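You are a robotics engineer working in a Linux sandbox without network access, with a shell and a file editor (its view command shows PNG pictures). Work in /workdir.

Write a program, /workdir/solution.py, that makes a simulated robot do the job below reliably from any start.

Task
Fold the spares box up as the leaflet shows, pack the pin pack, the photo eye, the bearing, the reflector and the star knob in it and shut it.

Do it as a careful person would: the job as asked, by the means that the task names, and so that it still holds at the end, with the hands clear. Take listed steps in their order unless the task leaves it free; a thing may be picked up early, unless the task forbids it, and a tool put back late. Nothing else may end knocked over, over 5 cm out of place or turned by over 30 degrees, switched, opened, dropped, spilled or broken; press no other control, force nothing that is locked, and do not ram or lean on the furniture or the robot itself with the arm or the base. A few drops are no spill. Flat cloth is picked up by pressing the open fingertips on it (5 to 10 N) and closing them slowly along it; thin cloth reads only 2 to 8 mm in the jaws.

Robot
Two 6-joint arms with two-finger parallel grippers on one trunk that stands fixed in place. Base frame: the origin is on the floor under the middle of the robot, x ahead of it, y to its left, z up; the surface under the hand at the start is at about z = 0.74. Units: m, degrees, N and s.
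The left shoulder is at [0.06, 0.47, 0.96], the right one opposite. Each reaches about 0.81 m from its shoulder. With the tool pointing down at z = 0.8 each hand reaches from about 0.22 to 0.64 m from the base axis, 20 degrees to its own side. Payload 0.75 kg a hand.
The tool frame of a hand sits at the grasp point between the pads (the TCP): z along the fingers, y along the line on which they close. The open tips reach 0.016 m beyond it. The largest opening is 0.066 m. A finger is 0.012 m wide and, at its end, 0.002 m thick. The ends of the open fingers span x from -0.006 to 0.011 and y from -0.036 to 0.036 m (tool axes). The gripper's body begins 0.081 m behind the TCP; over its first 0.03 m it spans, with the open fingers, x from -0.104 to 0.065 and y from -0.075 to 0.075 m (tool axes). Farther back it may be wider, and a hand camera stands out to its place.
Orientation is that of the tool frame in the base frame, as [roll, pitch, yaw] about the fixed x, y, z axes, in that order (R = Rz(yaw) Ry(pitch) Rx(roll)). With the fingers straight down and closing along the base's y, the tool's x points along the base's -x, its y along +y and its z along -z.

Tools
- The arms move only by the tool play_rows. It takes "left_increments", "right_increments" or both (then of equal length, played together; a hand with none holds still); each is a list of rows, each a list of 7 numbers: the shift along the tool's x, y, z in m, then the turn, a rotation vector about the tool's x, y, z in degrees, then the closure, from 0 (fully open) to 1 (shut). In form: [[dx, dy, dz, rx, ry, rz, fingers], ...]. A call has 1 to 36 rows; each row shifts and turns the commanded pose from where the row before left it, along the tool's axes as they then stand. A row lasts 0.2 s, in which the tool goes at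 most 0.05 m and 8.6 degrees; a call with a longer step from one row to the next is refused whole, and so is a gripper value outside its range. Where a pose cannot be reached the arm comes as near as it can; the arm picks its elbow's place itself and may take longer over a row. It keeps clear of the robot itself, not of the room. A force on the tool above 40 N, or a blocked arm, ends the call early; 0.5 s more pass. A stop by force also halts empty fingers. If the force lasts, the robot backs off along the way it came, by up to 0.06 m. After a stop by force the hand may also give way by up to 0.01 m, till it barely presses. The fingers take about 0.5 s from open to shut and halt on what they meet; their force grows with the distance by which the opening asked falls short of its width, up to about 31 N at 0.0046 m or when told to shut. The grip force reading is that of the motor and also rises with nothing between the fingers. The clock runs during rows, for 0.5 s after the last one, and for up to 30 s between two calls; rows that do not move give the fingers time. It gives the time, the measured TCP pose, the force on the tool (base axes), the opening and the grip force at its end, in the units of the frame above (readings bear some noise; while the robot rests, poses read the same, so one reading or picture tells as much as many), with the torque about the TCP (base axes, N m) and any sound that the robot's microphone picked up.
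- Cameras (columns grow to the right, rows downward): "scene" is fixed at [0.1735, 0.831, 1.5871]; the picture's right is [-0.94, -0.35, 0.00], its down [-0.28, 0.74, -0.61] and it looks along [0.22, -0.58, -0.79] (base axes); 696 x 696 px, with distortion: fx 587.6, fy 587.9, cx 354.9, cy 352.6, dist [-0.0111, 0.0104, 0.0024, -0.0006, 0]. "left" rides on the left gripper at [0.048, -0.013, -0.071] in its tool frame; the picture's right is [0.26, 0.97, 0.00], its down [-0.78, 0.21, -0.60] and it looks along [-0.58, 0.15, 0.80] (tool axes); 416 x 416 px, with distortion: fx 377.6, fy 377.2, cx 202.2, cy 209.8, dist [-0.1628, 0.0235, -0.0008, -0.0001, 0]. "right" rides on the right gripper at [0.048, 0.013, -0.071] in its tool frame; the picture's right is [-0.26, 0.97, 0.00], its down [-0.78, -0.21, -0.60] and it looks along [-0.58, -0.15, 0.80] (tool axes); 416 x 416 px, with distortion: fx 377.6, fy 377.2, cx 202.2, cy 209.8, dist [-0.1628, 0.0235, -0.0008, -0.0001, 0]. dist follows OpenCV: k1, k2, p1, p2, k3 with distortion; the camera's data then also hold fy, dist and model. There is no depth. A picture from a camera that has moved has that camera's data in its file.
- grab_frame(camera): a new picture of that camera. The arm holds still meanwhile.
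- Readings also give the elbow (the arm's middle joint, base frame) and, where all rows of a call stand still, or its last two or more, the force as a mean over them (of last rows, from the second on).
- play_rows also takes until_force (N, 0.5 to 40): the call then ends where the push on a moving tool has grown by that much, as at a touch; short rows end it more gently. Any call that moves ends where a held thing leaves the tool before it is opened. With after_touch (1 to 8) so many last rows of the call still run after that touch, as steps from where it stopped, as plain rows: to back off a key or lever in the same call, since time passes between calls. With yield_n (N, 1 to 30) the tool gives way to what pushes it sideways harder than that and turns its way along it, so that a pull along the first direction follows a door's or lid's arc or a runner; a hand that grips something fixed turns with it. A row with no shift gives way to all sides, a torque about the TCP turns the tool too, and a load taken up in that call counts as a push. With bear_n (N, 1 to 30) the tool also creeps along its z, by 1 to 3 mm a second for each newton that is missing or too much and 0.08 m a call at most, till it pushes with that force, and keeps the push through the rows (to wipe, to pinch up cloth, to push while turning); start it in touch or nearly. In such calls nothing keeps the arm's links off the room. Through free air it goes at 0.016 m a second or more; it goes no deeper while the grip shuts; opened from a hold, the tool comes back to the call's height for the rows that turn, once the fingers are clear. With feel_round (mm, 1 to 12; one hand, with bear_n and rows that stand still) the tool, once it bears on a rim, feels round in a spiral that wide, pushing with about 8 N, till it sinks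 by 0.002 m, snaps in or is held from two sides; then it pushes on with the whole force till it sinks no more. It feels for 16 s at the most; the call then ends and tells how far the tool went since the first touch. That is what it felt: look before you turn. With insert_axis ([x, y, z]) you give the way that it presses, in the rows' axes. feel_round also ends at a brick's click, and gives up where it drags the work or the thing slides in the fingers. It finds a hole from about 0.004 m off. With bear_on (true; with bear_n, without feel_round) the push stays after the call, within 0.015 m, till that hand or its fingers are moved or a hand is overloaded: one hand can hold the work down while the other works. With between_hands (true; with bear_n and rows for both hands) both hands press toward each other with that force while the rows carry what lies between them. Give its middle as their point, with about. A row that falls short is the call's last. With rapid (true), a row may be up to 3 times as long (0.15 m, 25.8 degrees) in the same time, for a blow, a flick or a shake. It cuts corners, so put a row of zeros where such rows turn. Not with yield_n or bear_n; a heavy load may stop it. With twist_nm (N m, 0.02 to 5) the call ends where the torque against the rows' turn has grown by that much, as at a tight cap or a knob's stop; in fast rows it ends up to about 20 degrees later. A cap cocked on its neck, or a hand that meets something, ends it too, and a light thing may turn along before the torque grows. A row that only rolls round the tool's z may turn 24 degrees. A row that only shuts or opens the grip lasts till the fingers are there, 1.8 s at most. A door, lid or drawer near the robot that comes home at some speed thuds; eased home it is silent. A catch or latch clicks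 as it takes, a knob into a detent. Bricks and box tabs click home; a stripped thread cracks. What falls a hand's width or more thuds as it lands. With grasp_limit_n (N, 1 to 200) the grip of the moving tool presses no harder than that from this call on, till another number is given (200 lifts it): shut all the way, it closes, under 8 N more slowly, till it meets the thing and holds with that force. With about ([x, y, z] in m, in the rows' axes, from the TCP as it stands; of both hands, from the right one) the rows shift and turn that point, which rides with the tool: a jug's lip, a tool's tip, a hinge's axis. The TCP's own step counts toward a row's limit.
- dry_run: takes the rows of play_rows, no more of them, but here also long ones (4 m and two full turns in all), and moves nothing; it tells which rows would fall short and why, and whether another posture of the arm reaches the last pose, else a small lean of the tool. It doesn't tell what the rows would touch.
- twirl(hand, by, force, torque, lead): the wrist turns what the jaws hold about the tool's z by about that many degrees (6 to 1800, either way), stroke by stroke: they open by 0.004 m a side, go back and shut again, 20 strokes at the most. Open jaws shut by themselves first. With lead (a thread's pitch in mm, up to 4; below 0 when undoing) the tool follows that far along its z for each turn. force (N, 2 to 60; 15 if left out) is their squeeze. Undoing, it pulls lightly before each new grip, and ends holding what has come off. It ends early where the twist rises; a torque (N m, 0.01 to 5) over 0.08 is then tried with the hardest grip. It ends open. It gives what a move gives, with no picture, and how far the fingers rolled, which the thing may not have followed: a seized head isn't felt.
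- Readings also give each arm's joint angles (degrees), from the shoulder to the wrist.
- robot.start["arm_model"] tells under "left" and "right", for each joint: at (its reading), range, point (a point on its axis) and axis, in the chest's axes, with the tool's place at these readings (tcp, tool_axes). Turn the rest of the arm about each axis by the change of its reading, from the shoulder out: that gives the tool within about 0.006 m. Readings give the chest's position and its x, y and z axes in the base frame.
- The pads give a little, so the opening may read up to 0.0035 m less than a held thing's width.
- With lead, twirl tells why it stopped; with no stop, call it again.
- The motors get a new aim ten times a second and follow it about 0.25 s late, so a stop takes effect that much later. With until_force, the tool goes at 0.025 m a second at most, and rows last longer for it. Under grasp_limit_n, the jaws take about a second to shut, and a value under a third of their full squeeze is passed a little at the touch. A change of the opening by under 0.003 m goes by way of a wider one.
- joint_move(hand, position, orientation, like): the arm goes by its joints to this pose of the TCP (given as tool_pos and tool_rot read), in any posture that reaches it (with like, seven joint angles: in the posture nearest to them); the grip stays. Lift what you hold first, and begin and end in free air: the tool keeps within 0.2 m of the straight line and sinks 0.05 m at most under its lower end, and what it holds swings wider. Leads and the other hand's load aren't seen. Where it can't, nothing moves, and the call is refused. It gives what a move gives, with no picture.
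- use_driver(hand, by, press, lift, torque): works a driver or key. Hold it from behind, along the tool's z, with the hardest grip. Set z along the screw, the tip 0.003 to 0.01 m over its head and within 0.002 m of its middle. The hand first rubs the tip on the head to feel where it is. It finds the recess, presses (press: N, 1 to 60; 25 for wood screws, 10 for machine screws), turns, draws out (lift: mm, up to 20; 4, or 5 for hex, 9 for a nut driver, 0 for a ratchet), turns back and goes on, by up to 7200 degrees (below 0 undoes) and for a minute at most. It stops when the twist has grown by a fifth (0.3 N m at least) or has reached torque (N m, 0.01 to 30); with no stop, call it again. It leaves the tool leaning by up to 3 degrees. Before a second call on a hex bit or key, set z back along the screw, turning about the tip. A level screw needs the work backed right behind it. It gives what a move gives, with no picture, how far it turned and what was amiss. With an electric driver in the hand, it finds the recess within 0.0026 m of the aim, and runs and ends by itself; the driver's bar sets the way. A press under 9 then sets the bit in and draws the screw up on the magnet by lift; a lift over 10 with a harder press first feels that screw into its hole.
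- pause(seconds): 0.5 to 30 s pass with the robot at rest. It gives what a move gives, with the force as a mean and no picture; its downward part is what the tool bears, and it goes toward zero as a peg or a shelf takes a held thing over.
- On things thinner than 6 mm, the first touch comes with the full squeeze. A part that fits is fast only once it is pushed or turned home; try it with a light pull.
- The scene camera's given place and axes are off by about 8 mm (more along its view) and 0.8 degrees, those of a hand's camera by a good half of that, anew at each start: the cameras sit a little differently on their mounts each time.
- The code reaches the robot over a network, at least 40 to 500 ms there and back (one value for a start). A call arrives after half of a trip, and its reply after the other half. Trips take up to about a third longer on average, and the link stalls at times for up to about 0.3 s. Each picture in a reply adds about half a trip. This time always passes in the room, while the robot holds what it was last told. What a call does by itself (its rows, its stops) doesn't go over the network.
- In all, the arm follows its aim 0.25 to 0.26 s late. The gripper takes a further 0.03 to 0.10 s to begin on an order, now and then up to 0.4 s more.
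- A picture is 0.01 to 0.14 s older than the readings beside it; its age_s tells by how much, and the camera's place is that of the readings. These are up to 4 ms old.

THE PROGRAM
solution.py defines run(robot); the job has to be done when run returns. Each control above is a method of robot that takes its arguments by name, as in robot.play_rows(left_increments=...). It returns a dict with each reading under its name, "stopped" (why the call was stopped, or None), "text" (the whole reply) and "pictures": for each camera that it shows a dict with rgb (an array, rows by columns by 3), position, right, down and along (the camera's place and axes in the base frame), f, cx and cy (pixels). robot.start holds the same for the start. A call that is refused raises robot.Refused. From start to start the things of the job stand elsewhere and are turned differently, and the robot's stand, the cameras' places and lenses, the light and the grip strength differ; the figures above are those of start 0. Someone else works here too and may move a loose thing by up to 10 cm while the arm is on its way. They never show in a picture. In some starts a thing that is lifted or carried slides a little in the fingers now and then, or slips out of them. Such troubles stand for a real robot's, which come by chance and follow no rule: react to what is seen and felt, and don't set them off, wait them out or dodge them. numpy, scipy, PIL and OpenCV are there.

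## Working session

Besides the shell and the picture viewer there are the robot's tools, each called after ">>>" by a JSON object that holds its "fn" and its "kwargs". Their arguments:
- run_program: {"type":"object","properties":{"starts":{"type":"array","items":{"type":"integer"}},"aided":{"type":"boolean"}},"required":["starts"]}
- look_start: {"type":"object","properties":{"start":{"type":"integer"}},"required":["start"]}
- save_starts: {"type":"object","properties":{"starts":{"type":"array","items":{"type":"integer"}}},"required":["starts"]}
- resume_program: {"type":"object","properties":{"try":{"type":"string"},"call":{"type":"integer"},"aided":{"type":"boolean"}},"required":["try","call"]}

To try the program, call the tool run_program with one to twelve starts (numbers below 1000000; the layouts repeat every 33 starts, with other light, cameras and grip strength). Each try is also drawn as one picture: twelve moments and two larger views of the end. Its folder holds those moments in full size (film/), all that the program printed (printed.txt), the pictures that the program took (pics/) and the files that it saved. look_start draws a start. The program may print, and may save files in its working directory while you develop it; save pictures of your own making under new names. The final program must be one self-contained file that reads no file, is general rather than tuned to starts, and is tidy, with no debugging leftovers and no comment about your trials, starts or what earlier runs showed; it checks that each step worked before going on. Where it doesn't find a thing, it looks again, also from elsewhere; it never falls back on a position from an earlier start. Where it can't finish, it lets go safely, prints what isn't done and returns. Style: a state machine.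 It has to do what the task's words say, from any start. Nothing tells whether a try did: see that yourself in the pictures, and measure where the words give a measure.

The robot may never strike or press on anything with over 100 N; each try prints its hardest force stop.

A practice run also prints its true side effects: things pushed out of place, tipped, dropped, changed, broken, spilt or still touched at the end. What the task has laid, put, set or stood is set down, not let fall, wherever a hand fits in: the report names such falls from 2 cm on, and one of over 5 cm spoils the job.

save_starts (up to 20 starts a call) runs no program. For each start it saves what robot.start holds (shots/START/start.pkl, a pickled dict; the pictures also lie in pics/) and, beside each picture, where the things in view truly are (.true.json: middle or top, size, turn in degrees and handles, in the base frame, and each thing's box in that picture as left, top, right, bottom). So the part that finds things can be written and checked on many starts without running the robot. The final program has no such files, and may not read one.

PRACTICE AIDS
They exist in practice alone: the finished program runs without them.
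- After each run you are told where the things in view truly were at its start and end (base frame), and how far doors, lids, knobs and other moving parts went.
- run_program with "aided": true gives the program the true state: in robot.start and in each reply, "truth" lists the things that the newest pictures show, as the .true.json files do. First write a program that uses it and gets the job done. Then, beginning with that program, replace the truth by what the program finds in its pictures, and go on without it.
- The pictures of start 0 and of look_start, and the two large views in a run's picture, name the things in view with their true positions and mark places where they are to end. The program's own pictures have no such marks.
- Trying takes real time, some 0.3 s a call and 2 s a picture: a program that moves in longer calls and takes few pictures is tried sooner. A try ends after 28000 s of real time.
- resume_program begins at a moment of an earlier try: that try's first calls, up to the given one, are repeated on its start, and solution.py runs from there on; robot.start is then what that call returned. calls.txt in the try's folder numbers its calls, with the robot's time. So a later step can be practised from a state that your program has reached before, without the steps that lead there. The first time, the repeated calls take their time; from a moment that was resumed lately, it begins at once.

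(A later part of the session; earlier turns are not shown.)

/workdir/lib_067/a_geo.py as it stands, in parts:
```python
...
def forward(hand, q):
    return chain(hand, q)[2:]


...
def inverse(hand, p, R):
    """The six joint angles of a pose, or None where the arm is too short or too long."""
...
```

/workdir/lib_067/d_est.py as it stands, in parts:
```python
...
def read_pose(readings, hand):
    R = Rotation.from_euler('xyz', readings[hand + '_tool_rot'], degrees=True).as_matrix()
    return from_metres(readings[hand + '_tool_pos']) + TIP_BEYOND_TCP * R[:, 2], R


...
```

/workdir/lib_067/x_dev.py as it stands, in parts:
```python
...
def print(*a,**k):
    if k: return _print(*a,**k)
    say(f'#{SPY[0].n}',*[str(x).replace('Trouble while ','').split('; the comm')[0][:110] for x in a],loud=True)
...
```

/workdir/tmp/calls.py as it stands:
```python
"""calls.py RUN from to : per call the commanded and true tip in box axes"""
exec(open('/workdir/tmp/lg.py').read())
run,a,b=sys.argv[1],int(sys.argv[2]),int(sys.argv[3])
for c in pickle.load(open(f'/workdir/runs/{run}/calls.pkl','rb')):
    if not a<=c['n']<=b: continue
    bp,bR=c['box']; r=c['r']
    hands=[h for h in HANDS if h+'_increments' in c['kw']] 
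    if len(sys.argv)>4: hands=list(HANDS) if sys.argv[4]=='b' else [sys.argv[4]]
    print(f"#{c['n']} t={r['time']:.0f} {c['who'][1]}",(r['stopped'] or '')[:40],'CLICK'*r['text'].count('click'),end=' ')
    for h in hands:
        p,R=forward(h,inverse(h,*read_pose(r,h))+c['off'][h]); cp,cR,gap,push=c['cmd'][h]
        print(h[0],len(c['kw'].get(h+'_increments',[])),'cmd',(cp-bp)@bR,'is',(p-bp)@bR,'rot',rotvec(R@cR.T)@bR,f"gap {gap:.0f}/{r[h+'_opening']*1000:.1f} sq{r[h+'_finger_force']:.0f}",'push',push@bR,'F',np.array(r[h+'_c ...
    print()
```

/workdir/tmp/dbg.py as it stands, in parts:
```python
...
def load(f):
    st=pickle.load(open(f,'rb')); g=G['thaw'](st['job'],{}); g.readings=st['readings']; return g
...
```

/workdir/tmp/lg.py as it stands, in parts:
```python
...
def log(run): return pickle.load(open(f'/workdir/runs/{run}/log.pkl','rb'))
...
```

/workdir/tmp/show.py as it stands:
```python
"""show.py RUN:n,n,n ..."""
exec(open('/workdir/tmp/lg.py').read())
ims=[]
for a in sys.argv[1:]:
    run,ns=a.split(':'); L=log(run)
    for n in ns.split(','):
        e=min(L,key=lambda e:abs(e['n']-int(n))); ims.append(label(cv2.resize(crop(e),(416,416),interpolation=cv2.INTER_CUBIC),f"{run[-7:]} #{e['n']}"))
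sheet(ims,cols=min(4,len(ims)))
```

View /workdir/tmp/m.png

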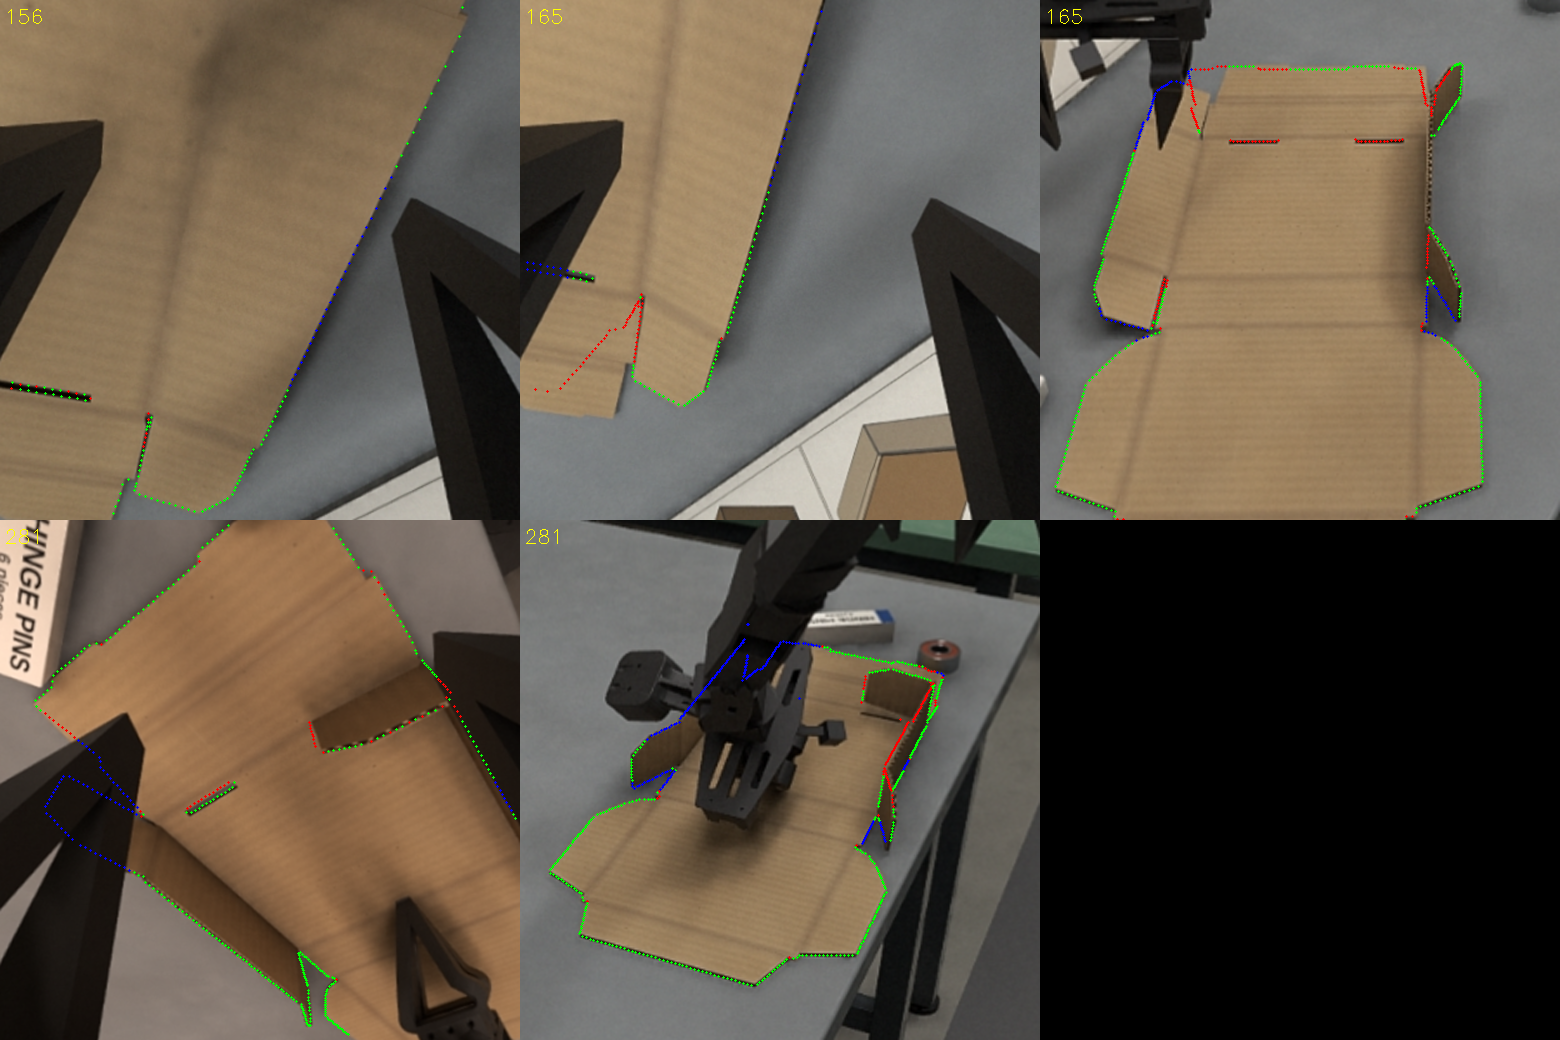

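```bash
cd /workdir; cut -c1-190 runs/067_start41/log.txt | grep -v knack | grep -v WRONG | awk '/roll_front/{f=1} f' | head -n 120
```

```text
#321 t=693 [1061s cpu 38] roll_front
  #325 look l+s 577/77 err[ 5.5 -7.3] -0.7  
 #327 roll
  #329 look r 50/10 err[ 4.9 -6. ] -1.2  
   MSG#341 heard: click, click
  #345 look r+s 402/55 err[ 4.6 -7.4] -0.7 side-=86(90) front ear-=85(90) 
#346 t=754 [1154s cpu 40] fold_back_ears
  #350 look r+s 457/46 err[ 4.4 -5.5] -0.8 front ear-=85(90) 
 #352 sweep back ear-
  #354 look l 128/33 err[ 3.4 -6.3] -0.5  
  #361 look l+s 429/97 err[ 4.4 -6.5] -0.4 front ear-=85(90) ->back ear-=99
 #361 sweep back ear+
  #363 look l 65/38 err[ 4.3 -7. ] -0.1 front ear-=85(90) 
  #370 look l+s 481/93 err[ 5.4 -6.5] -1.2 front=73(89) front ear-=-55(90) ->back ear+=98
#371 t=823 [1272s cpu 46] crease_lid
 #371 work wing- 0 along0 pitch0 at [387.6   4.5] 1
  #374 look l 130/72 err[ 4.7 -4.3] -1.2 front=73(89) 
  #376 look l 55/21 err[ 5.8 -3.5] -1.1 front=73(89) 
  #390 look l+s 511/143 err[ 5.2 -6.2] -0.2 front=73(89) ->wing-=2
 #390 work wing- 0 along0 pitch0 at [386.8   5.2] 1
  #392 look l 61/21 err[ 6. -5.] -0.0  
  #406 look l+s 538/141 err[ 4.7 -5.5] -0.2  ->wing-=8
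 #406 work wing- 10 along0 pitch0 at [389.3   4.5] 1
  #408 look l 61/31 err[ 4.9 -4. ] -0.4  
   MSG#413 stopped in row 3 (left hand): the held thing left the tool; the commanded pose is now the measured one
  #417 look l+s 526/107 err[ 4.8 -5.7] -0.4  ->wing-=39
 #417 work wing- 39 along0 pitch0 at [398.2  -0.3] -1
  #419 look l 99/24 err[ 4.9 -5.2] -0.8  
  #426 look l+s 500/141 err[ 4.8 -6.3] -0.5  ->wing-=72
 #426 work wing- 72 along0 pitch0 at [399.2  -0.7] 0
  #428 look l 97/18 err[ 5.5 -6.2] -0.6  
  #437 look l+s 563/180 err[ 4.8 -6.1] -0.4  ->wing-=91
 #437 work wing+ 0 along0 pitch0 at [399.2   0.1] -1
  #439 look l 109/12 err[ 4.1 -5. ] -0.6  
  #441 look l 65/8 err[ 4.4 -4.6] -0.6  
  #456 look l+s 573/120 err[ 4.2 -5.7] -0.2  ->wing+=10
 #456 work wing+ 10 along0 pitch0 at [391.8  -1.3] 1
  #458 look l 58/5 err[ 4.2 -4.5] -0.3  
  #466 look l+s 563/123 err[ 4.6 -6.6] -0.7  ->wing+=35
 #466 work wing+ 35 along0 pitch0 at [381.4  -2.4] 4
  #468 look l 86/8 err[ 5.1 -5.8] -0.7  
  #476 look l+s 562/128 err[ 4.6 -6.1] -1.0  ->wing+=71
 #476 work wing+ 71 along0 pitch0 at [376.4  -1.9] 4
  #478 look l 69/26 err[ 4.9 -5.1] -0.8  
  #487 look l+s 553/118 err[ 4.2 -5.7] -0.4 front ear+=86(90) ->wing+=94
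 #487 work flap 0 along0 pitch0 at [368.8  -1.3] 4
  #489 look l 71/3 err[ 5.4 -4. ] -0.2 front ear+=86(90) wing+=94(98) 
  #491 look l 75/3 err[ 6.  -3.7] -0.2 wing+=94(98) 
  #506 look l+s 550/96 err[ 4.2 -6.3] -0.4  ->flap=11
 #506 work flap 10 along0 pitch0 at [370.8  -9.7] 4
  #508 look l 76/2 err[ 5.6 -4.8] -0.2 wing+=94(98) 
   MSG#513 stopped in row 3 (left hand): the held thing left the tool; the commanded pose is now the measured one
  #517 look l+s 513/105 err[ 4.3 -5.7] -0.4  ->flap=38
#517 t=1098 [1656s cpu 72] raise_back
  #521 look r+s 466/79 err[ 4. -6.] -0.4 front=76(89) top=70(80) 
 #523 lift_lid
  #525 look l 62/9 err[ 6.5 -6.5] -0.3 front=76(89) top=70(80) 
  #530 look l+s 489/88 err[ 4.2 -6.4] -0.8 front=76(89) top=70(80) ->back=9 ->lid=-1
 #530 push_up
  #538 look s+r 359/91 err[ 4.2 -6.8] -1.0 front=76(89) top=70(80) wing-=69(93) ->back=43 ->lid=3
#539 t=1168 [1748s cpu 78] pack
 #539 stow pin pack [ 500. -304.] right [20.7 15.   0. ] 90 15
 #539 take pin pack [ 500. -304.] right [20.7 15.   0. ]
   spot pin pack r True [ 501.5 -302.8] err [ 0.5 -7.2] -1 z11 tilt0
  #548 look r+s 255/61 err[ 3.8 -5.8] -0.8 front=76(89) top=70(81) side-=87(91) back ear-=11(100) wing-=69(93) 
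  #555 look r 111/39 err[ 4.5 -5.2] -0.8 front=76(89) top=70(81) back ear-=12(100) 
   spot pin pack r True [318.5 -27.7] err [ 4.5 -6.3] -1 z14 tilt0
 #555 carry from [364.5 -23.8] 4 to [388.   2.]
  #558 look l 84/32 err[ 2.9 -5.4] -1.2 top=69(81) back ear-=12(100) 
  #564 look l+s 442/143 err[ 3.9 -7.8] -0.4 front=80(89) top=67(81) back ear+=100(95) back ear-=11(100) 
 #564 stow photo eye [ 332. -248.] right [39.2  5.   0. ] 90 5
 #564 take photo eye [ 332. -248.] right [39.2  5.   0. ]
   spot photo eye r True [ 327.4 -247.8] err [ -1.4 -10.2] 0 z10 tilt0
  #574 look r+s 271/80 err[ 3.8 -6.7] -0.3 front=80(89) top=67(81) back ear+=100(95) side-=87(91) back ear-=11(100) 
  #581 poor fit 68/86
  #582 look r+s 348/176 err[ 3.9 -6.9] -0.4 front=79(89) top=67(81) back ear+=100(95) side-=87(91) back ear-=10(100) 
   spot photo eye r False [381.3 -21.3] err [ 2.7 -9.7] 0 z13 tilt0
   spot photo eye r True [380.6 -18.7] err [  3.4 -12.3] -2 z13 tilt0
 #584 stow bearing [ 472. -234.] right [29.8 15.   0. ] 90 15
 #584 take bearing [ 472. -234.] right [29.8 15.   0. ]
   spot bearing r True [ 473.5 -233.6] err [ 2.5 -6.4]  z8 tilt0
  #593 look r+s 395/112 err[ 3.9 -7.5] -0.4 front=79(89) top=67(81) back ear+=99(95) side-=87(91) back ear-=10(100) 
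  #600 look r 113/16 err[ 4.6 -5.9] -1.3 top=67(80) back ear+=99(95) side-=87(91) back ear-=10(100) 
   spot bearing r True [426.  -29.1] err [ 6.  -5.9]  z11 tilt0
 #600 stow reflector [556. 312.] left [-17.7  15.    0. ] -90 5
 #600 take reflector [556. 312.] left [-17.7  15.    0. ]
   spot reflector l True [560.1 312.2] err [ 8.9 -5.2] -1 z8 tilt0
  #610 look l+s 348/91 err[ 4.1 -7.7] -0.9 top=66(80) back ear-=10(100) 
  #617 look l 99/31 err[ 3.2 -8.2] -0.8 top=66(81) back ear-=10(100) wing-=128(93) 
   spot reflector l True [430.2  31.7] err [ 4.8 -6.7] 0 z11 tilt0
 #617 stow star knob [ 388. -304.] right [56.8 15.   0. ] 90 15
 #617 take star knob [ 388. -304.] right [56.8 15.   0. ]
   spot star knob r True [ 385.  -302.7] err [ 3.  -7.3]  z12 tilt0
  #627 look r+s 249/76 err[ 3.8 -6.7] -1.0 top=66(81) side-=87(91) back ear-=10(100) 
  #634 poor fit 44/92
  #635 look r+s 307/182 err[ 4.  -6.6] -1.0 front=70(89) top=66(81) side-=87(91) back ear-=10(100) 
   spot star knob r True [381.5  33.1] err [ 6.5 -6.1]  z15 tilt0
#635 packing the parts: there is no way to move the pin pack
#635 t=1362 [1977s cpu 100] recover
  #639 look s 416/109 err[ 4.1 -6.7] -1.0 front=73(89) top=67(81) wing-=131(93) 
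#639 t=1374 [1990s cpu 102] pack
#639 packing the parts: there is no way to move the pin pack
#639 t=1374 [1991s cpu 103] recover
  #640 look s 412/113 err[ 4.1 -6.4] -1.0 front=74(89) top=67(81) wing-=132(93) 
#640 t=1374 [1996s cpu 104] pack
 #640 stow pin pack [318.5 -27.9] left [274.1  15.    0. ] -90 15
 #640 take pin pack [318.5 -27.9] left [274.1  15.    0. ]
   spot pin pack l True [332.5  -2. ] err [ 3.5 -7. ] 0 z14 tilt0
#642 t=1385 [2004s cpu 105] shut
 #642 lean_lid
  #646 look r+s 416/119 err[ 4.1 -6.7] -1.0 top=67(81) side-=87(91) front ear-=-50(90) back ear-=10(100) 
   insist left [1.6 0.5 1.2] [ 5.7 -7.7 -7.2]
 #651 tuck
  #654 look r+s 173/70 err[ 3.9 -7.9] -0.8 top=67(81) back ear+=93(99) side-=87(91) back ear-=10(100) wing-=134(93) ->back=91 ->lid=50
   insist right [-0.   0.9  1.4] [-1.7 -1.7  1.2]
   insist right [ 2.9 -3.   1.3] [ 0.2  3.3 -2.4]
  #669 look r+s 159/124 err[ 3.6 -5.6] -0.0 top=68(81) flap=37(24) front ear-=-50(90) wing-=133(92) ->back=83 ->lid=64 ->flap=37
 #669 lean_lid
  #672 poor fit 166/267
#672 shutting the lid: the box is not as it was
```

```bash
cd /workdir; cut -c1-170 runs/067_start43/log.txt | grep -v knack | grep -v WRONG | awk '/clear_stand/{f=1} f' | head -n 50; echo; cut -c1-190 runs/067_start44/log.txt | grep -v knack | grep -v WRONG | awk '/fold_back_ears/{f=1} f' | head -n 40
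```

```text
#131 t=250 [466s cpu 27] clear_stand
 #131 take pin pack [297.6  90.9] right [366.   5.  12.]
   spot pin pack r True [298.1  90. ] err [3.9 2. ] 1 z11 tilt0
 #143 take reflector [295.    4.6] right [101.  15.   0.]
   spot reflector r False [295.    4.6] err [4.  1.4] -2 z8 tilt0
   spot reflector r True [298.    4.8] err [1.  1.2] -2 z8 tilt0
 #147 take reflector [298.    4.8] right [101.  15.   0.]
   spot reflector r False [298.    4.8] err [1.  1.2] -2 z8 tilt0
   spot reflector r True [298.    4.9] err [1.  1.1] -2 z8 tilt0
 #151 take reflector [298.    4.9] right [101.  15.   0.]
   spot reflector r False [298.    4.9] err [1.  1.1] -2 z8 tilt0
   spot reflector r True [297.9   5. ] err [1.1 1. ] -2 z8 tilt0
 #155 take reflector [297.9   5. ] right [101.  15.   0.]
   spot reflector r False [297.9   5. ] err [1.1 1. ] -2 z8 tilt0
   spot reflector r True [297.9   5. ] err [1.1 1. ] -2 z8 tilt0
 #159 take reflector [297.9   5. ] right [101.  15.   0.]
   spot reflector r False [297.9   5. ] err [1.1 1. ] -2 z8 tilt0
   spot reflector r False [297.9   5. ] err [1.1 1. ] -2 z8 tilt0
   spot reflector r True [295.6   7. ] err [ 3.4 -1. ] -2 z8 tilt0
 #165 take reflector [295.6   7. ] right [101.  15.   0.]
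   spot reflector r False [295.6   7. ] err [ 3.4 -1. ] -2 z8 tilt0
   spot reflector r True [298.    4.9] err [1.  1.1] -2 z8 tilt0
 #169 take reflector [298.    4.9] right [101.  15.   0.]
   spot reflector r False [298.    4.9] err [1.  1.1] -2 z8 tilt0
   spot reflector r True [298.3   4.2] err [0.7 1.8] -2 z8 tilt0
#173 t=331 [572s cpu 34] fold_front_ears
 #173 take photo eye [ 423.8 -178.4] right [116.  15.   0.]
   spot photo eye r True [ 427.4 -174.6] err [ 4.6 -7.4] 0 z10 tilt0
 #184 take reflector [298.3   4.2] right [101.  15.   0.]
   spot reflector r False [298.3   4.2] err [0.7 1.8] -2 z8 tilt0
   spot reflector r True [298.2   5.1] err [0.8 0.9] -2 z8 tilt0
 #188 take reflector [298.2   5.1] right [101.  15.   0.]
   spot reflector r False [298.2   5.1] err [0.8 0.9] -2 z8 tilt0
   spot reflector r True [298.1   5. ] err [0.9 1. ] -2 z8 tilt0
 #192 take reflector [298.1   5. ] right [101.  15.   0.]
   spot reflector r False [298.1   5. ] err [0.9 1. ] -2 z8 tilt0
   spot reflector r True [298.    5.1] err [1.  0.9] -2 z8 tilt0
 #196 take reflector [298.    5.1] right [101.  15.   0.]
   spot reflector r False [298.    5.1] err [1.  0.9] -2 z8 tilt0
   spot reflector r True [298.    5.2] err [1.  0.8] -2 z8 tilt0
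 #200 take reflector [298.    5.2] right [101.  15.   0.]
   spot reflector r False [298.    5.2] err [1.  0.8] -2 z8 tilt0
   spot reflector r True [298.   5.] err [1. 1.] -2 z8 tilt0
 #204 take reflector [298.   5.] right [101.  15.   0.]
   spot reflector r False [298.   5.] err [1. 1.] -2 z8 tilt0
   spot reflector r True [297.9   4.3] err [1.1 1.7] -2 z8 tilt0
 #208 take reflector [297.9   4.3] right [101.  15.   0.]
   spot reflector r False [297.9   4.3] err [1.1 1.7] -2 z8 tilt0
   spot reflector r False [297.9   4.3] err [1.1 1.7] -2 z8 tilt0
   spot reflector r True [295.8   7.2] err [ 3.2 -1.2] -2 z8 tilt0

#359 t=701 [1112s cpu 48] fold_back_ears
  #363 look r+s 476/11 err[2.1 0.1] 0.2 front ear+=86(90) front ear-=84(90) 
 #365 sweep back ear-
  #367 look l 135/42 err[ 1.5 -0.8] 0.4 front ear-=84(90) 
   MSG#368 left hand out of reach, approached as far as the arm can: row 9 (row 9: the arm would meet the robot's body; short by 0.003 m and 
#368 folding in the back ears: a pose was out of reach
#368 t=721 [1138s cpu 48] recover
  #375 look s 414/10 err[2.4 0.2] 0.2 front ear-=84(90) 
#375 t=736 [1158s cpu 49] fold_back_ears
  #378 look r+s 476/8 err[2.3 0.5] 0.2 front ear-=84(90) 
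 #380 sweep back ear-
  #382 look l 129/48 err[ 1.8 -1.1] 0.3 front ear-=84(90) 
   MSG#383 left hand out of reach, approached as far as the arm can: row 9 (row 9: the arm would meet the robot's body; short by 0.003 m and 
#383 folding in the back ears: a pose was out of reach
#383 t=752 [1182s cpu 50] recover
  #390 look s 411/13 err[ 2.8 -0.2] 0.3 front ear-=84(90) 
#390 t=767 [1201s cpu 51] fold_back_ears
  #393 look r+s 464/15 err[2.8 0. ] 0.3 front ear-=84(90) 
 #395 sweep back ear-
  #397 look l 134/52 err[ 2.2 -0.4] 0.4 front ear-=84(90) 
   MSG#398 left hand out of reach, approached as far as the arm can: row 9 (row 9: the arm would meet the robot's body; short by 0.004 m and 
#398 folding in the back ears: a pose was out of reach
#398 t=783 [1224s cpu 52] recover
  #405 look s 411/13 err[2.3 0.1] 0.3 front ear-=84(90) 
#405 t=798 [1244s cpu 53] fold_back_ears
  #408 look r+s 469/15 err[2.3 0.2] 0.3 front ear-=84(90) 
 #410 sweep back ear-
  #412 look l 138/51 err[ 1.8 -0.2] 0.5 front ear-=84(90) 
   MSG#413 left hand out of reach, approached as far as the arm can: row 9 (row 9: the arm would meet the robot's body; short by 0.004 m and 
#413 folding in the back ears: a pose was out of reach
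#413 t=814 [1267s cpu 53] recover
  #420 look s 411/13 err[ 2.9 -0.2] 0.4 front ear-=84(90) 
#420 t=829 [1284s cpu 54] fold_back_ears
  #423 look r+s 465/14 err[ 3.  -0.1] 0.4 front ear-=84(90) 
 #425 sweep back ear-
  #427 look l 139/57 err[ 2.3 -0.3] 0.5 front ear-=84(90) 
   MSG#428 left hand out of reach, approached as far as the arm can: row 9 (row 9: the arm would meet the robot's body; short by 0.005 m and 
#428 folding in the back ears: a pose was out of reach
#428 t=846 [1303s cpu 55] recover
  #435 look s 403/17 err[2.2 0.3] 0.4 front ear-=84(90) 
```

```bash
cd /workdir; python tmp/show.py 067_start41:645,646,653,654,668,669,671,672,676 067_start43:145,147,161; grep -h "would meet" runs/067_start44/log.txt | head -1; python tmp/calls.py 067_start44 366 369 left
```

```text
   MSG#368 left hand out of reach, approached as far as the arm can: row 9 (row 9: the arm would meet the robot's body; short by 0.003 m and 
#366 t=718 travel   l 12 cmd [-107.3  109.8   79. ] is [-106.4  109.1   80.2] rot [ 0.2 -0.3  0.1] gap 66/65.9 sq0 push [0. 0. 0.] F [-0.8 -1.   2.8] T [-0.  0.  1.] | 
#368 t=721 sweep   l 9 cmd [-120.5  106.6   24. ] is [-121.8  105.6   28.3] rot [-0.1  0.  -0.4] gap 0/0.0 sq24 push [0. 0. 0.] F [ 1.5 -1.   3.8] T [1. 1. 0.] | 
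#369 t=723 withdraw   l 0 cmd [-121.8  105.6   28.3] is [-122.1  105.8   27.5] rot [ 0. -0.  0.] gap 0/0.0 sq24 push [0. 0. 0.] F [ 0.2 -0.4  3.5] T [1. 1. 0.] | 
```

View /workdir/tmp/m.png

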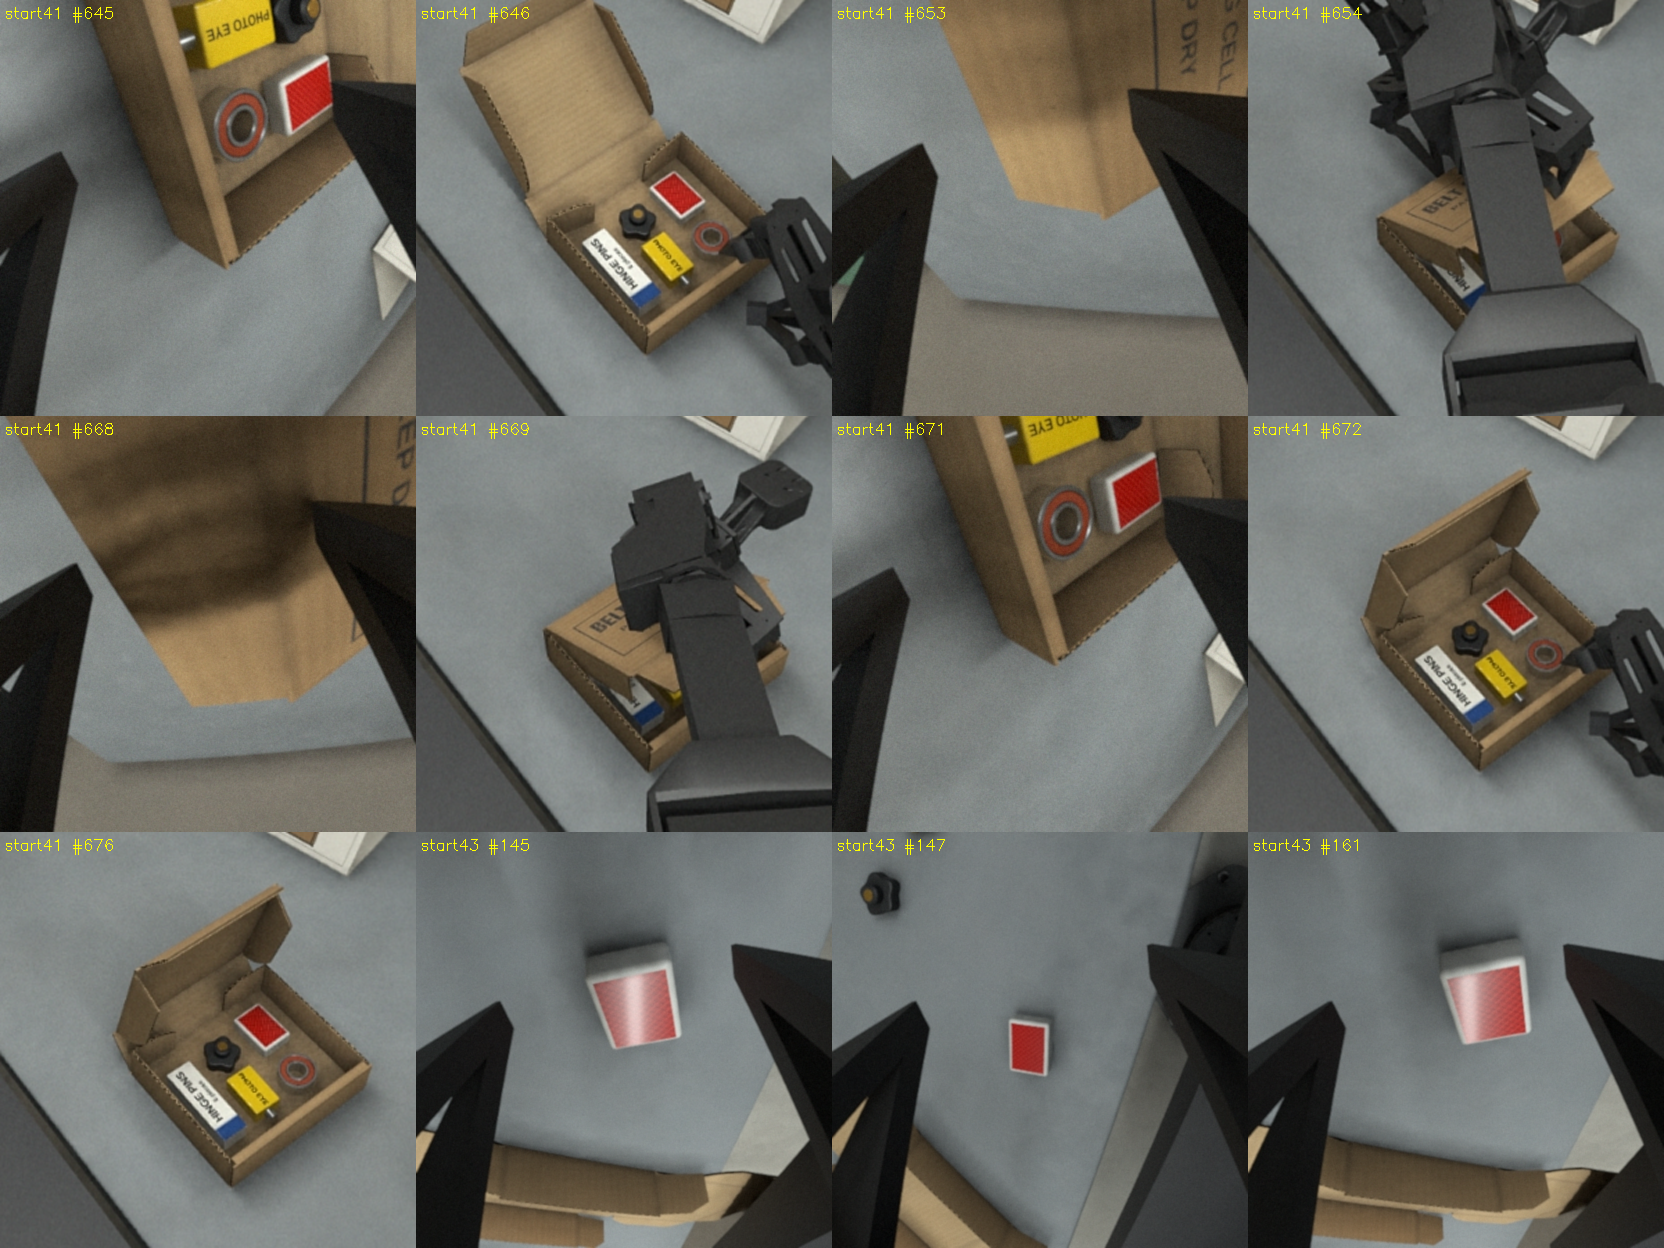

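```bash
cd /workdir; python tmp/calls.py 067_start41 646 668 b | cut -c1-200; grep -n "tuck\|insist" runs/067_start{35,39,42,45}/log.txt | cut -c1-120; cat tmp/calls.py tmp/t_spot.py
```

```text
#647 t=1403 lean_lid   l 0 cmd [-70.3 537.9 223.2] is [-71.3 538.1 222.8] rot [-0.   0.1  0.1] gap 66/66.0 sq0 push [0. 0. 0.] F [ 4.3  0.7 -0.2] T [-0. -0. -1.] | r 10 cmd [  0. -82.  36.] is [  1.7 
#648 t=1408 travel   l 14 cmd [ -0.  310.6  79.4] is [  2.9 311.   78. ] rot [-0.3 -0.4  0.1] gap 0/0.0 sq18 push [0. 0. 0.] F [0.6 0.2 4.4] T [-0.  1. -0.] | r 0 cmd [  1.7 -83.6  37.4] is [  2.5 -82
#649 t=1414 lean_lid   l 27 cmd [ 0.  58.8 61.4] is [-5.5 58.1 61.4] rot [-0.1  0.4 -0.5] gap 64/64.0 sq1 push [ 0.  -3.7 -4.7] F [-4.9  5.9  5. ] T [-1.  0. -1.] | r 0 cmd [  1.7 -83.6  37.4] is [  2
#650 t=1416 insist   l 3 cmd [ 0.  58.8 61.4] is [-4.7 57.5 59.9] rot [ 0.2  0.1 -0.5] gap 64/63.8 sq0 push [ 4.3 -7.9 -7.9] F [-5.4  5.2  4.8] T [-1.  0. -1.] | r 0 cmd [  1.7 -83.6  37.4] is [  3.  
#651 t=1417 insist   l 2 cmd [ 0.  58.8 61.4] is [-1.6 58.3 60.1] rot [ 0.1 -0.1 -0. ] gap 64/63.8 sq1 push [ 5.5 -7.8 -7.2] F [-4.3  4.7  3. ] T [-1.  1. -0.] | r 0 cmd [  1.7 -83.6  37.4] is [  3.1 
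#652 t=1421 tuck   l 0 cmd [ 0.  58.8 61.4] is [-0.5 58.5 60.2] rot [ 0.1 -0.2  0.1] gap 64/63.8 sq0 push [ 5.5 -7.8 -7.2] F [-5.1  3.1  2.9] T [-0.  1. -0.] | r 16 cmd [ -0.1 -45.9 177.5] is [ -1.3 -
#655 t=1427 tuck   l 0 cmd [-0.3 57.4 61.6] is [ 0.4 56.9 60.4] rot [ 0.1 -0.3  0.2] gap 64/63.8 sq0 push [ 5.5 -7.8 -7.2] F [-3.5  2.1  2.4] T [-0.  1. -0.] | r 13 cmd [ -0.  -65.4  97.4] is [  0.4 -
#656 t=1428 insist   l 0 cmd [-0.3 57.4 61.6] is [ 0.6 56.9 60.3] rot [ 0.1 -0.3  0.2] gap 64/63.8 sq0 push [ 5.5 -7.8 -7.2] F [-3.5  2.3  1.9] T [-0.  1. -1.] | r 2 cmd [ -0.  -65.4  97.4] is [  0.  
#657 t=1430 tuck   l 4 cmd [-0.3 57.4 61.6] is [-1.2 56.9 60.2] rot [ 0.1  0.1 -0.2] gap 64/63.8 sq0 push [-0.  -1.5 -0. ] F [-1.   2.5  0.2] T [-0. -1. -1.] | r 0 cmd [ -0.  -65.4  97.4] is [  0.  -6
#658 t=1433 tuck   l 0 cmd [-0.3 57.4 61.6] is [-1.1 57.3 60. ] rot [ 0.2 -0.  -0.3] gap 64/63.8 sq0 push [-0.  -1.5 -0. ] F [-0.5  0.8  1. ] T [ 1. -1. -1.] | r 10 cmd [ -0.  -42.2  82.5] is [ -1.9 -
#659 t=1434 insist   l 0 cmd [-0.3 57.4 61.6] is [-1.2 57.1 60. ] rot [ 0.2 -0.  -0.3] gap 64/63.8 sq0 push [-0.  -1.5 -0. ] F [-0.3  1.5  0.9] T [ 0. -1. -1.] | r 2 cmd [ -0.  -42.2  82.5] is [ -2.8 
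#660 t=1436 tuck   l 0 cmd [-0.3 57.4 61.6] is [-1.3 57.  60.1] rot [ 0.2 -0.  -0.3] gap 64/63.8 sq0 push [-0.  -1.5 -0. ] F [-1.2  1.9  0.2] T [ 0. -1. -1.] | r 8 cmd [  0.  -49.   61.2] is [ -1.8 -4
#661 t=1438 tuck   l 0 cmd [-0.3 57.4 61.6] is [-1.4 56.8 60.1] rot [ 0.2 -0.  -0.3] gap 64/63.8 sq0 push [-0.  -1.5 -0. ] F [-0.5  1.5  0. ] T [ 1. -1. -1.] | r 5 cmd [ -0.  -55.1  57.8] is [  0.7 -5
#662 t=1440 tuck   l 0 cmd [-0.3 57.4 61.6] is [-1.5 56.7 60.1] rot [ 0.2 -0.  -0.3] gap 64/63.8 sq0 push [-0.  -1.5 -0. ] F [-0.6  0.6  1. ] T [ 0. -1. -1.] | r 5 cmd [  0.  -61.5  49. ] is [  1.2 -6
#663 t=1451 tuck   l 0 cmd [-0.3 57.4 61.6] is [-1.9 56.3 60.2] rot [ 0.2 -0.  -0.3] gap 64/63.8 sq0 push [-0.  -1.5 -0. ] F [-0.6  0.1 -0.2] T [-0. -1. -1.] | r 0 cmd [  0.  -61.5  49. ] is [  1.4 -6
#664 t=1453 tuck   l 0 cmd [-0.3 57.4 61.6] is [-1.9 56.3 60.1] rot [ 0.2 -0.  -0.3] gap 64/63.8 sq0 push [-0.  -1.5 -0. ] F [ 1.   1.3 -0.9] T [ 0. -0. -0.] | r 9 cmd [  0.1 -61.6 119. ] is [  0.4 -6
#665 t=1456 tuck   l 9 cmd [ -0.3 107.4 111.6] is [ -0.8 108.6 111.3] rot [ 0.4  0.3 -0.1] gap 64/63.8 sq0 push [0. 0. 0.] F [ 6.6 -4.1 -4.3] T [-0. -1. -0.] | r 0 cmd [  0.4 -62.1 118.1] is [  0.8 -6
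#666 t=1461 travel   l 21 cmd [-68.3 536.9 226.3] is [-70.1 537.6 224.8] rot [-0.2 -0.   0. ] gap 66/63.8 sq0 push [0. 0. 0.] F [6.6 0.9 1. ] T [-0. -1. -1.] | r 0 cmd [  0.4 -62.1 118.1] is [  1.  -6
#667 t=1470 shut   l 0 cmd [-70.1 537.6 224.8] is [-71.2 537.8 224.4] rot [0.1 0.1 0.1] gap 66/63.8 sq0 push [0. 0. 0.] F [ 4.8 -0.3 -0.3] T [-0. -1. -1.] | r 0 cmd [  0.4 -62.1 118.1] is [  1.8 -59.8
runs/067_start35/log.txt:192:   insist left [1.2 1.5 0.7] [ 5.2 -5.7 -4.9]
runs/067_start35/log.txt:193: #610 tuck
runs/067_start35/log.txt:195:   insist right [-0.6 -0.6  1. ] [-2.1 -2.4  1. ]
runs/067_start35/log.txt:196:   insist right [-0.9 -2.  -0.3] [ 1.5  7.2 -5.1]
runs/067_start39/log.txt:228:   insist left [2.3 1.2 2. ] [ 2.1 -3.3 -3. ]
runs/067_start39/log.txt:229: #679 tuck
runs/067_start39/log.txt:231:   insist right [-0.3 -0.4  1.3] [-3.5 -4.1  2.7]
runs/067_start39/log.txt:232:   insist right [-0.9  0.3  0.7] [-0.3  4.9 -2.2]
runs/067_start42/log.txt:222:   insist left [ 3.9  1.8 -0.5] [ 5.6 -7.5 -7.5]
runs/067_start42/log.txt:223: #570 tuck
runs/067_start42/log.txt:226:   insist right [-0.7 -0.9  1.7] [-3.1 -3.7  2.9]
runs/067_start42/log.txt:227:   insist right [-0.9  0.5  2.1] [-2.   2.7 -0.2]
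runs/067_start45/log.txt:278:   insist left [-0.6 -0.9  2.4] [ 4.7 -3.6 -2. ]
runs/067_start45/log.txt:279: #712 tuck
runs/067_start45/log.txt:282:   insist right [-0.6 -1.2  0.8] [-3.3 -4.   3. ]
runs/067_start45/log.txt:283:   insist right [-0.6 -0.5  1. ] [-0.6  4.2 -1.7]
"""calls.py RUN from to : per call the commanded and true tip in box axes"""
exec(open('/workdir/tmp/lg.py').read())
run,a,b=sys.argv[1],int(sys.argv[2]),int(sys.argv[3])
for c in pickle.load(open(f'/workdir/runs/{run}/calls.pkl','rb')):
    if not a<=c['n']<=b: continue
    bp,bR=c['box']; r=c['r']
    hands=[h for h in HANDS if h+'_increments' in c['kw']] 
    if len(sys.argv)>4: hands=list(HANDS) if sys.argv[4]=='b' else [sys.argv[4]]
    print(f"#{c['n']} t={r['time']:.0f} {c['who'][1]}",(r['stopped'] or '')[:40],'CLICK'*r['text'].count('click'),end=' ')
    for h in hands:
        p,R=forward(h,inverse(h,*read_pose(r,h))+c['off'][h]); cp,cR,gap,push=c['cmd'][h]
        print(h[0],len(c['kw'].get(h+'_increments',[])),'cmd',(cp-bp)@bR,'is',(p-bp)@bR,'rot',rotvec(R@cR.T)@bR,f"gap {gap:.0f}/{r[h+'_opening']*1000:.1f} sq{r[h+'_finger_force']:.0f}",'push',push@bR,'F',np.array(r[h+'_contact_force'])@bR,'T',np.round(np.array(r[h+'_wrist_torque'])@bR*10),end=' | ')
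    print()
exec(open('/workdir/tmp/lg.py').read())
res={}
for run in sys.argv[1].split(','):
    last=None
    for e in log(run):
        if e['cam']=='scene': continue
        v=None
        for part in spare_parts():
            t=e['truth'].get(part.name)
            if not t or t['tilt']>10: continue
            v=v or view(e); c=from_metres(t['centre']); uv=v.project(part.points(c*(1,1,0),t['yaw']))
            d=np.linalg.norm(c-v.p)
            if not v.inside(uv,5).all() or d>260 or sample(v.hidden,uv).mean()>0.1 and part.name!='star knob': continue
            if part.name=='star knob' and (uv[:,1].max()>260): continue
            p0=c*(1,1,0)+(c[2]>part.height/2+2)*3*Z
            l,p,yaw=part.find(v,p0+vec(12,-9,0),45)
            res.setdefault(part.name,[]).append(f"{run[-2:]}#{e['n']}:{l:.2f}[{c[0]-p[0]:.0f},{c[1]-p[1]:.0f}"+(f",{wrap(t['yaw']-yaw,180):.0f}]" if part.period else ']'))
for k,r in res.items(): print(k,' '.join(r[:22]))
```

```bash
cd /workdir; cat > tmp/grips.py <<'E'
"""grips.py: every grip of a part in the runs"""
exec(open('/workdir/tmp/lg.py').read())
import re
want=sys.argv[1]
for run in sorted(glob.glob('/workdir/runs/06[2-9]_start*')+glob.glob('/workdir/runs/0[7-9]*_start*')):
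    try: C=pickle.load(open(run+'/calls.pkl','rb'))
    except Exception: continue
    T=open(run+'/log.txt').read()
    takes=[(int(m[1]),m[2],m[3],m[4]) for m in re.finditer(r' #(\d+) take ([a-z ]+) \[.*?\] (left|right) \[(.*?)\]',T)]
    for n,name,h,g in takes:
        if want not in name: continue
        nxt=min([t[0] for t in takes if t[0]>n]+[n+16])
        cs=[c for c in C if n<c['n']<=nxt]
        gi=[i for i,c in enumerate(cs) if c['kw'].get('grasp_limit_n')==20]
        if not gi: continue
        c=cs[gi[0]]; p,R=forward(h,inverse(h,*read_pose(c['r'],h))+c['off'][h])
        ops=[]
        for d in cs[gi[0]:]:
            if h+'_increments' in d['kw'] and d['kw'][h+'_increments'][-1][6]<0.99: break
            ops.append(f"{d['r'][h+'_opening']*1000:.1f}"+('!' if d['r']['stopped'] else ''))
        print(run[-11:],n,h[0],'pitch',g.split()[1],f'z {p[2]:.1f} dxy {(p-c["cmd"][h][0])[:2]}',' '.join(ops))
E
python tmp/grips.py knob
```

```text
/062_start0 186 r pitch 15. z 3.6 dxy [-0.4 -0.9] 36.5 36.5 36.5 36.5 36.5
062_start21 169 r pitch 33. z 8.3 dxy [1.2 2.4] 36.3 36.3 13.1!
062_start21 182 r pitch 15. z 5.0 dxy [-2.6  0.8] 37.8 37.8 37.8 37.8 37.8
062_start28 126 r pitch 15. z 5.2 dxy [ 0.9 -2.2] 36.3 36.3 36.3 36.3 36.3
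/062_start7 196 r pitch 15. z 5.5 dxy [ 1.7 -2.8] 37.3 37.3 37.3 37.3 37.3
/062_start9 164 r pitch 15. z 7.0 dxy [ 0.2 -0.9] 37.3 37.3 37.3 37.3 37.3
063_start10 148 r pitch 15. z 4.1 dxy [ 0.1 -0.9] 37.2 37.2 37.2 37.2 37.2
063_start11 179 r pitch 15. z 1.7 dxy [-0.4  0.9] 37.1 37.1 37.0 37.0 37.0
063_start13 193 r pitch 15. z 5.9 dxy [2.  1.9] 36.4 36.4 36.4 36.4 36.4
063_start15 195 r pitch 24. z 4.4 dxy [ 0.3 -1.7] 35.6 35.6 35.6 35.6 35.6
063_start15 231 r pitch 24. z 14.4 dxy [ 6.2 -1.1] 30.0 15.5 6.9
063_start18 183 r pitch 15. z 3.9 dxy [0.8 0.4] 37.3 37.3 37.3 37.3 37.3
/063_start2 253 r pitch 24. z 4.8 dxy [3.2 0.4] 36.5 36.5 36.5 36.5 36.5
/063_start2 815 r pitch 15. z 9.7 dxy [4.6 1. ] 37.2 37.2 37.2 37.2 37.2 37.2
/063_start3 157 r pitch 15. z 2.7 dxy [ 1.3 -0.4] 37.3 37.3 37.3 37.3 37.3
/063_start4 157 r pitch 15. z 5.3 dxy [-2.4  1.9] 35.4 35.0 35.0 35.0 35.0
/063_start4 690 r pitch 15. z 4.3 dxy [ 1.  -2.3] 36.6 36.6 36.6 36.6 36.6 36.6
/063_start6 680 r pitch 15. z 5.7 dxy [2.3 0.9] 37.2 37.2 37.2 37.2 37.2 37.2
/063_start8 201 r pitch 15. z 4.6 dxy [0.  0.2] 36.3 36.3 36.3 36.3 36.3
/064_start3 480 r pitch 15. z 4.9 dxy [-0.8  0. ] 36.8 36.8 32.2 32.2 32.2 32.2
065_start10 511 r pitch 15. z 2.3 dxy [-0.5 -2.8] 37.2 37.2 37.2 37.2 37.2 37.2
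066_start17 176 r pitch 40. z 7.7 dxy [1.1 0.1] 36.1 36.1 36.1 36.1 36.1
066_start25 208 r pitch 15. z 2.7 dxy [ 0.1 -0.6] 35.9 35.9 36.0 36.0 36.0
066_start25 563 r pitch 15. z 4.6 dxy [-1.   0.4] 37.2 37.2 37.2 37.2 37.2 37.2
066_start29 264 r pitch 15. z 2.8 dxy [-1.1 -0. ] 36.2 36.2 36.2 36.2 36.2
066_start30 257 r pitch 15. z 8.1 dxy [1.3 4.1] 37.0 37.0 37.0 37.0 37.0
066_start32 252 r pitch 15. z 1.9 dxy [-1.3 -0.4] 36.0 36.0 36.0 36.0 36.0
066_start32 637 r pitch 15. z 5.5 dxy [-1.4 -0.9] 0.0 0.0 0.0
066_start32 646 r pitch 15. z 4.0 dxy [ 0.5 -2.2] 36.2 36.2 36.2 36.2 36.2 36.2
066_start33 209 r pitch 15. z 4.1 dxy [ 3.7 -1.6] 36.8 36.8 36.8 36.8 36.8
066_start33 577 r pitch 15. z 7.6 dxy [1.4 3.2] 37.3 37.3 37.3 37.3 37.3 37.3
066_start34 231 r pitch 15. z 6.2 dxy [1.7 1.7] 36.9 36.9 36.9 36.9 36.9
066_start34 586 r pitch 15. z 7.2 dxy [2.6 0.2] 36.7 36.7 36.7 36.7 36.7 36.7
066_start38 174 r pitch 15. z 4.8 dxy [-1.   0.1] 36.8 36.8 36.8 36.4 36.4
066_start38 559 r pitch 15. z 5.9 dxy [-1.3  1.3] 36.8 36.8 36.8 36.8 36.8 36.8
066_start48 222 r pitch 15. z 6.3 dxy [-0.4  1. ] 36.3 36.3 36.3 36.3 36.3
066_start48 591 r pitch 15. z 5.0 dxy [-1.3 -4.1] 32.1 32.1 32.1 32.1 32.1 32.1
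066_start49 192 r pitch 15. z 6.4 dxy [ 0.8 -0.3] 36.7 36.7 36.7 36.7 36.7
066_start49 551 r pitch 15. z 3.5 dxy [-0.1 -0.2] 36.7 1.2!
066_start49 567 r pitch 15. z 6.1 dxy [4.2 2.3] 2.0
067_start35 175 r pitch 24. z 5.1 dxy [-0.1  1.6] 36.6 36.6 36.6 36.6 36.6
067_start35 585 r pitch 15. z 5.5 dxy [ 1.3 -0.5] 36.8 36.8 36.8 36.8 36.8 36.8
067_start36 193 r pitch 15. z 5.6 dxy [ 0.7 -0.1] 37.2 37.2 37.2 37.2 37.2
067_start37 142 r pitch 15. z 5.2 dxy [ 2.7 -2.1] 36.8 1.6!
067_start37 152 r pitch 15. z 6.2 dxy [1.9 2.3] 36.3 36.3 36.3 36.3 36.3
067_start39 655 r pitch 15. z 5.5 dxy [ 0.3 -0.9] 37.0 37.0 37.0 37.0 37.0 37.0
067_start40 233 r pitch 15. z 4.1 dxy [1.3 0.1] 37.2 37.2 37.2 37.2 37.2
067_start41 256 r pitch 15. z 3.6 dxy [0.2 0.8] 36.3 36.3 36.3 36.3 36.3
067_start41 617 r pitch 15. z 6.4 dxy [0.5 1.2] 37.0 37.0 37.0 37.0 37.0 37.0
067_start42 191 r pitch 15. z 4.3 dxy [-0.1  0.9] 37.2 37.2 37.2 37.2 37.2
067_start42 546 r pitch 15. z 7.3 dxy [4.2 1.9] 37.2 37.2 37.2 37.2 37.2 37.2
067_start44 244 r pitch 15. z 2.1 dxy [-2.8  0.9] 37.2 37.2 37.2 37.2 37.2
067_start45 237 r pitch 15. z 5.8 dxy [-0.2  1.1] 36.8 36.8 36.8 36.8 36.8
067_start45 687 r pitch 15. z 5.3 dxy [ 0.2 -0.2] 36.8 36.8 36.8 36.8 36.8 36.8
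067_start46 587 r pitch 15. z 3.9 dxy [-0.6  1.3] 35.3 35.3 0.0! 0.0 0.0
067_start46 604 r pitch 33. z 7.6 dxy [2.9 0.4] 0.0 0.0 0.0
067_start46 614 r pitch 33. z 7.3 dxy [2.6 0.6] 0.0 0.0 0.0
067_start46 625 r pitch 33. z 10.7 dxy [4.  1.8] 0.0 0.0 0.0
067_start46 636 r pitch 24. z 4.9 dxy [ 0.4 -0.1] 0.0 0.0 0.0
067_start46 647 r pitch 33. z 10.3 dxy [2.9 2.6] 0.0 0.0 0.0
067_start47 508 l pitch 15. z 4.2 dxy [-1.1  1.9] 36.7 36.7 35.5 35.5 12.1!
```

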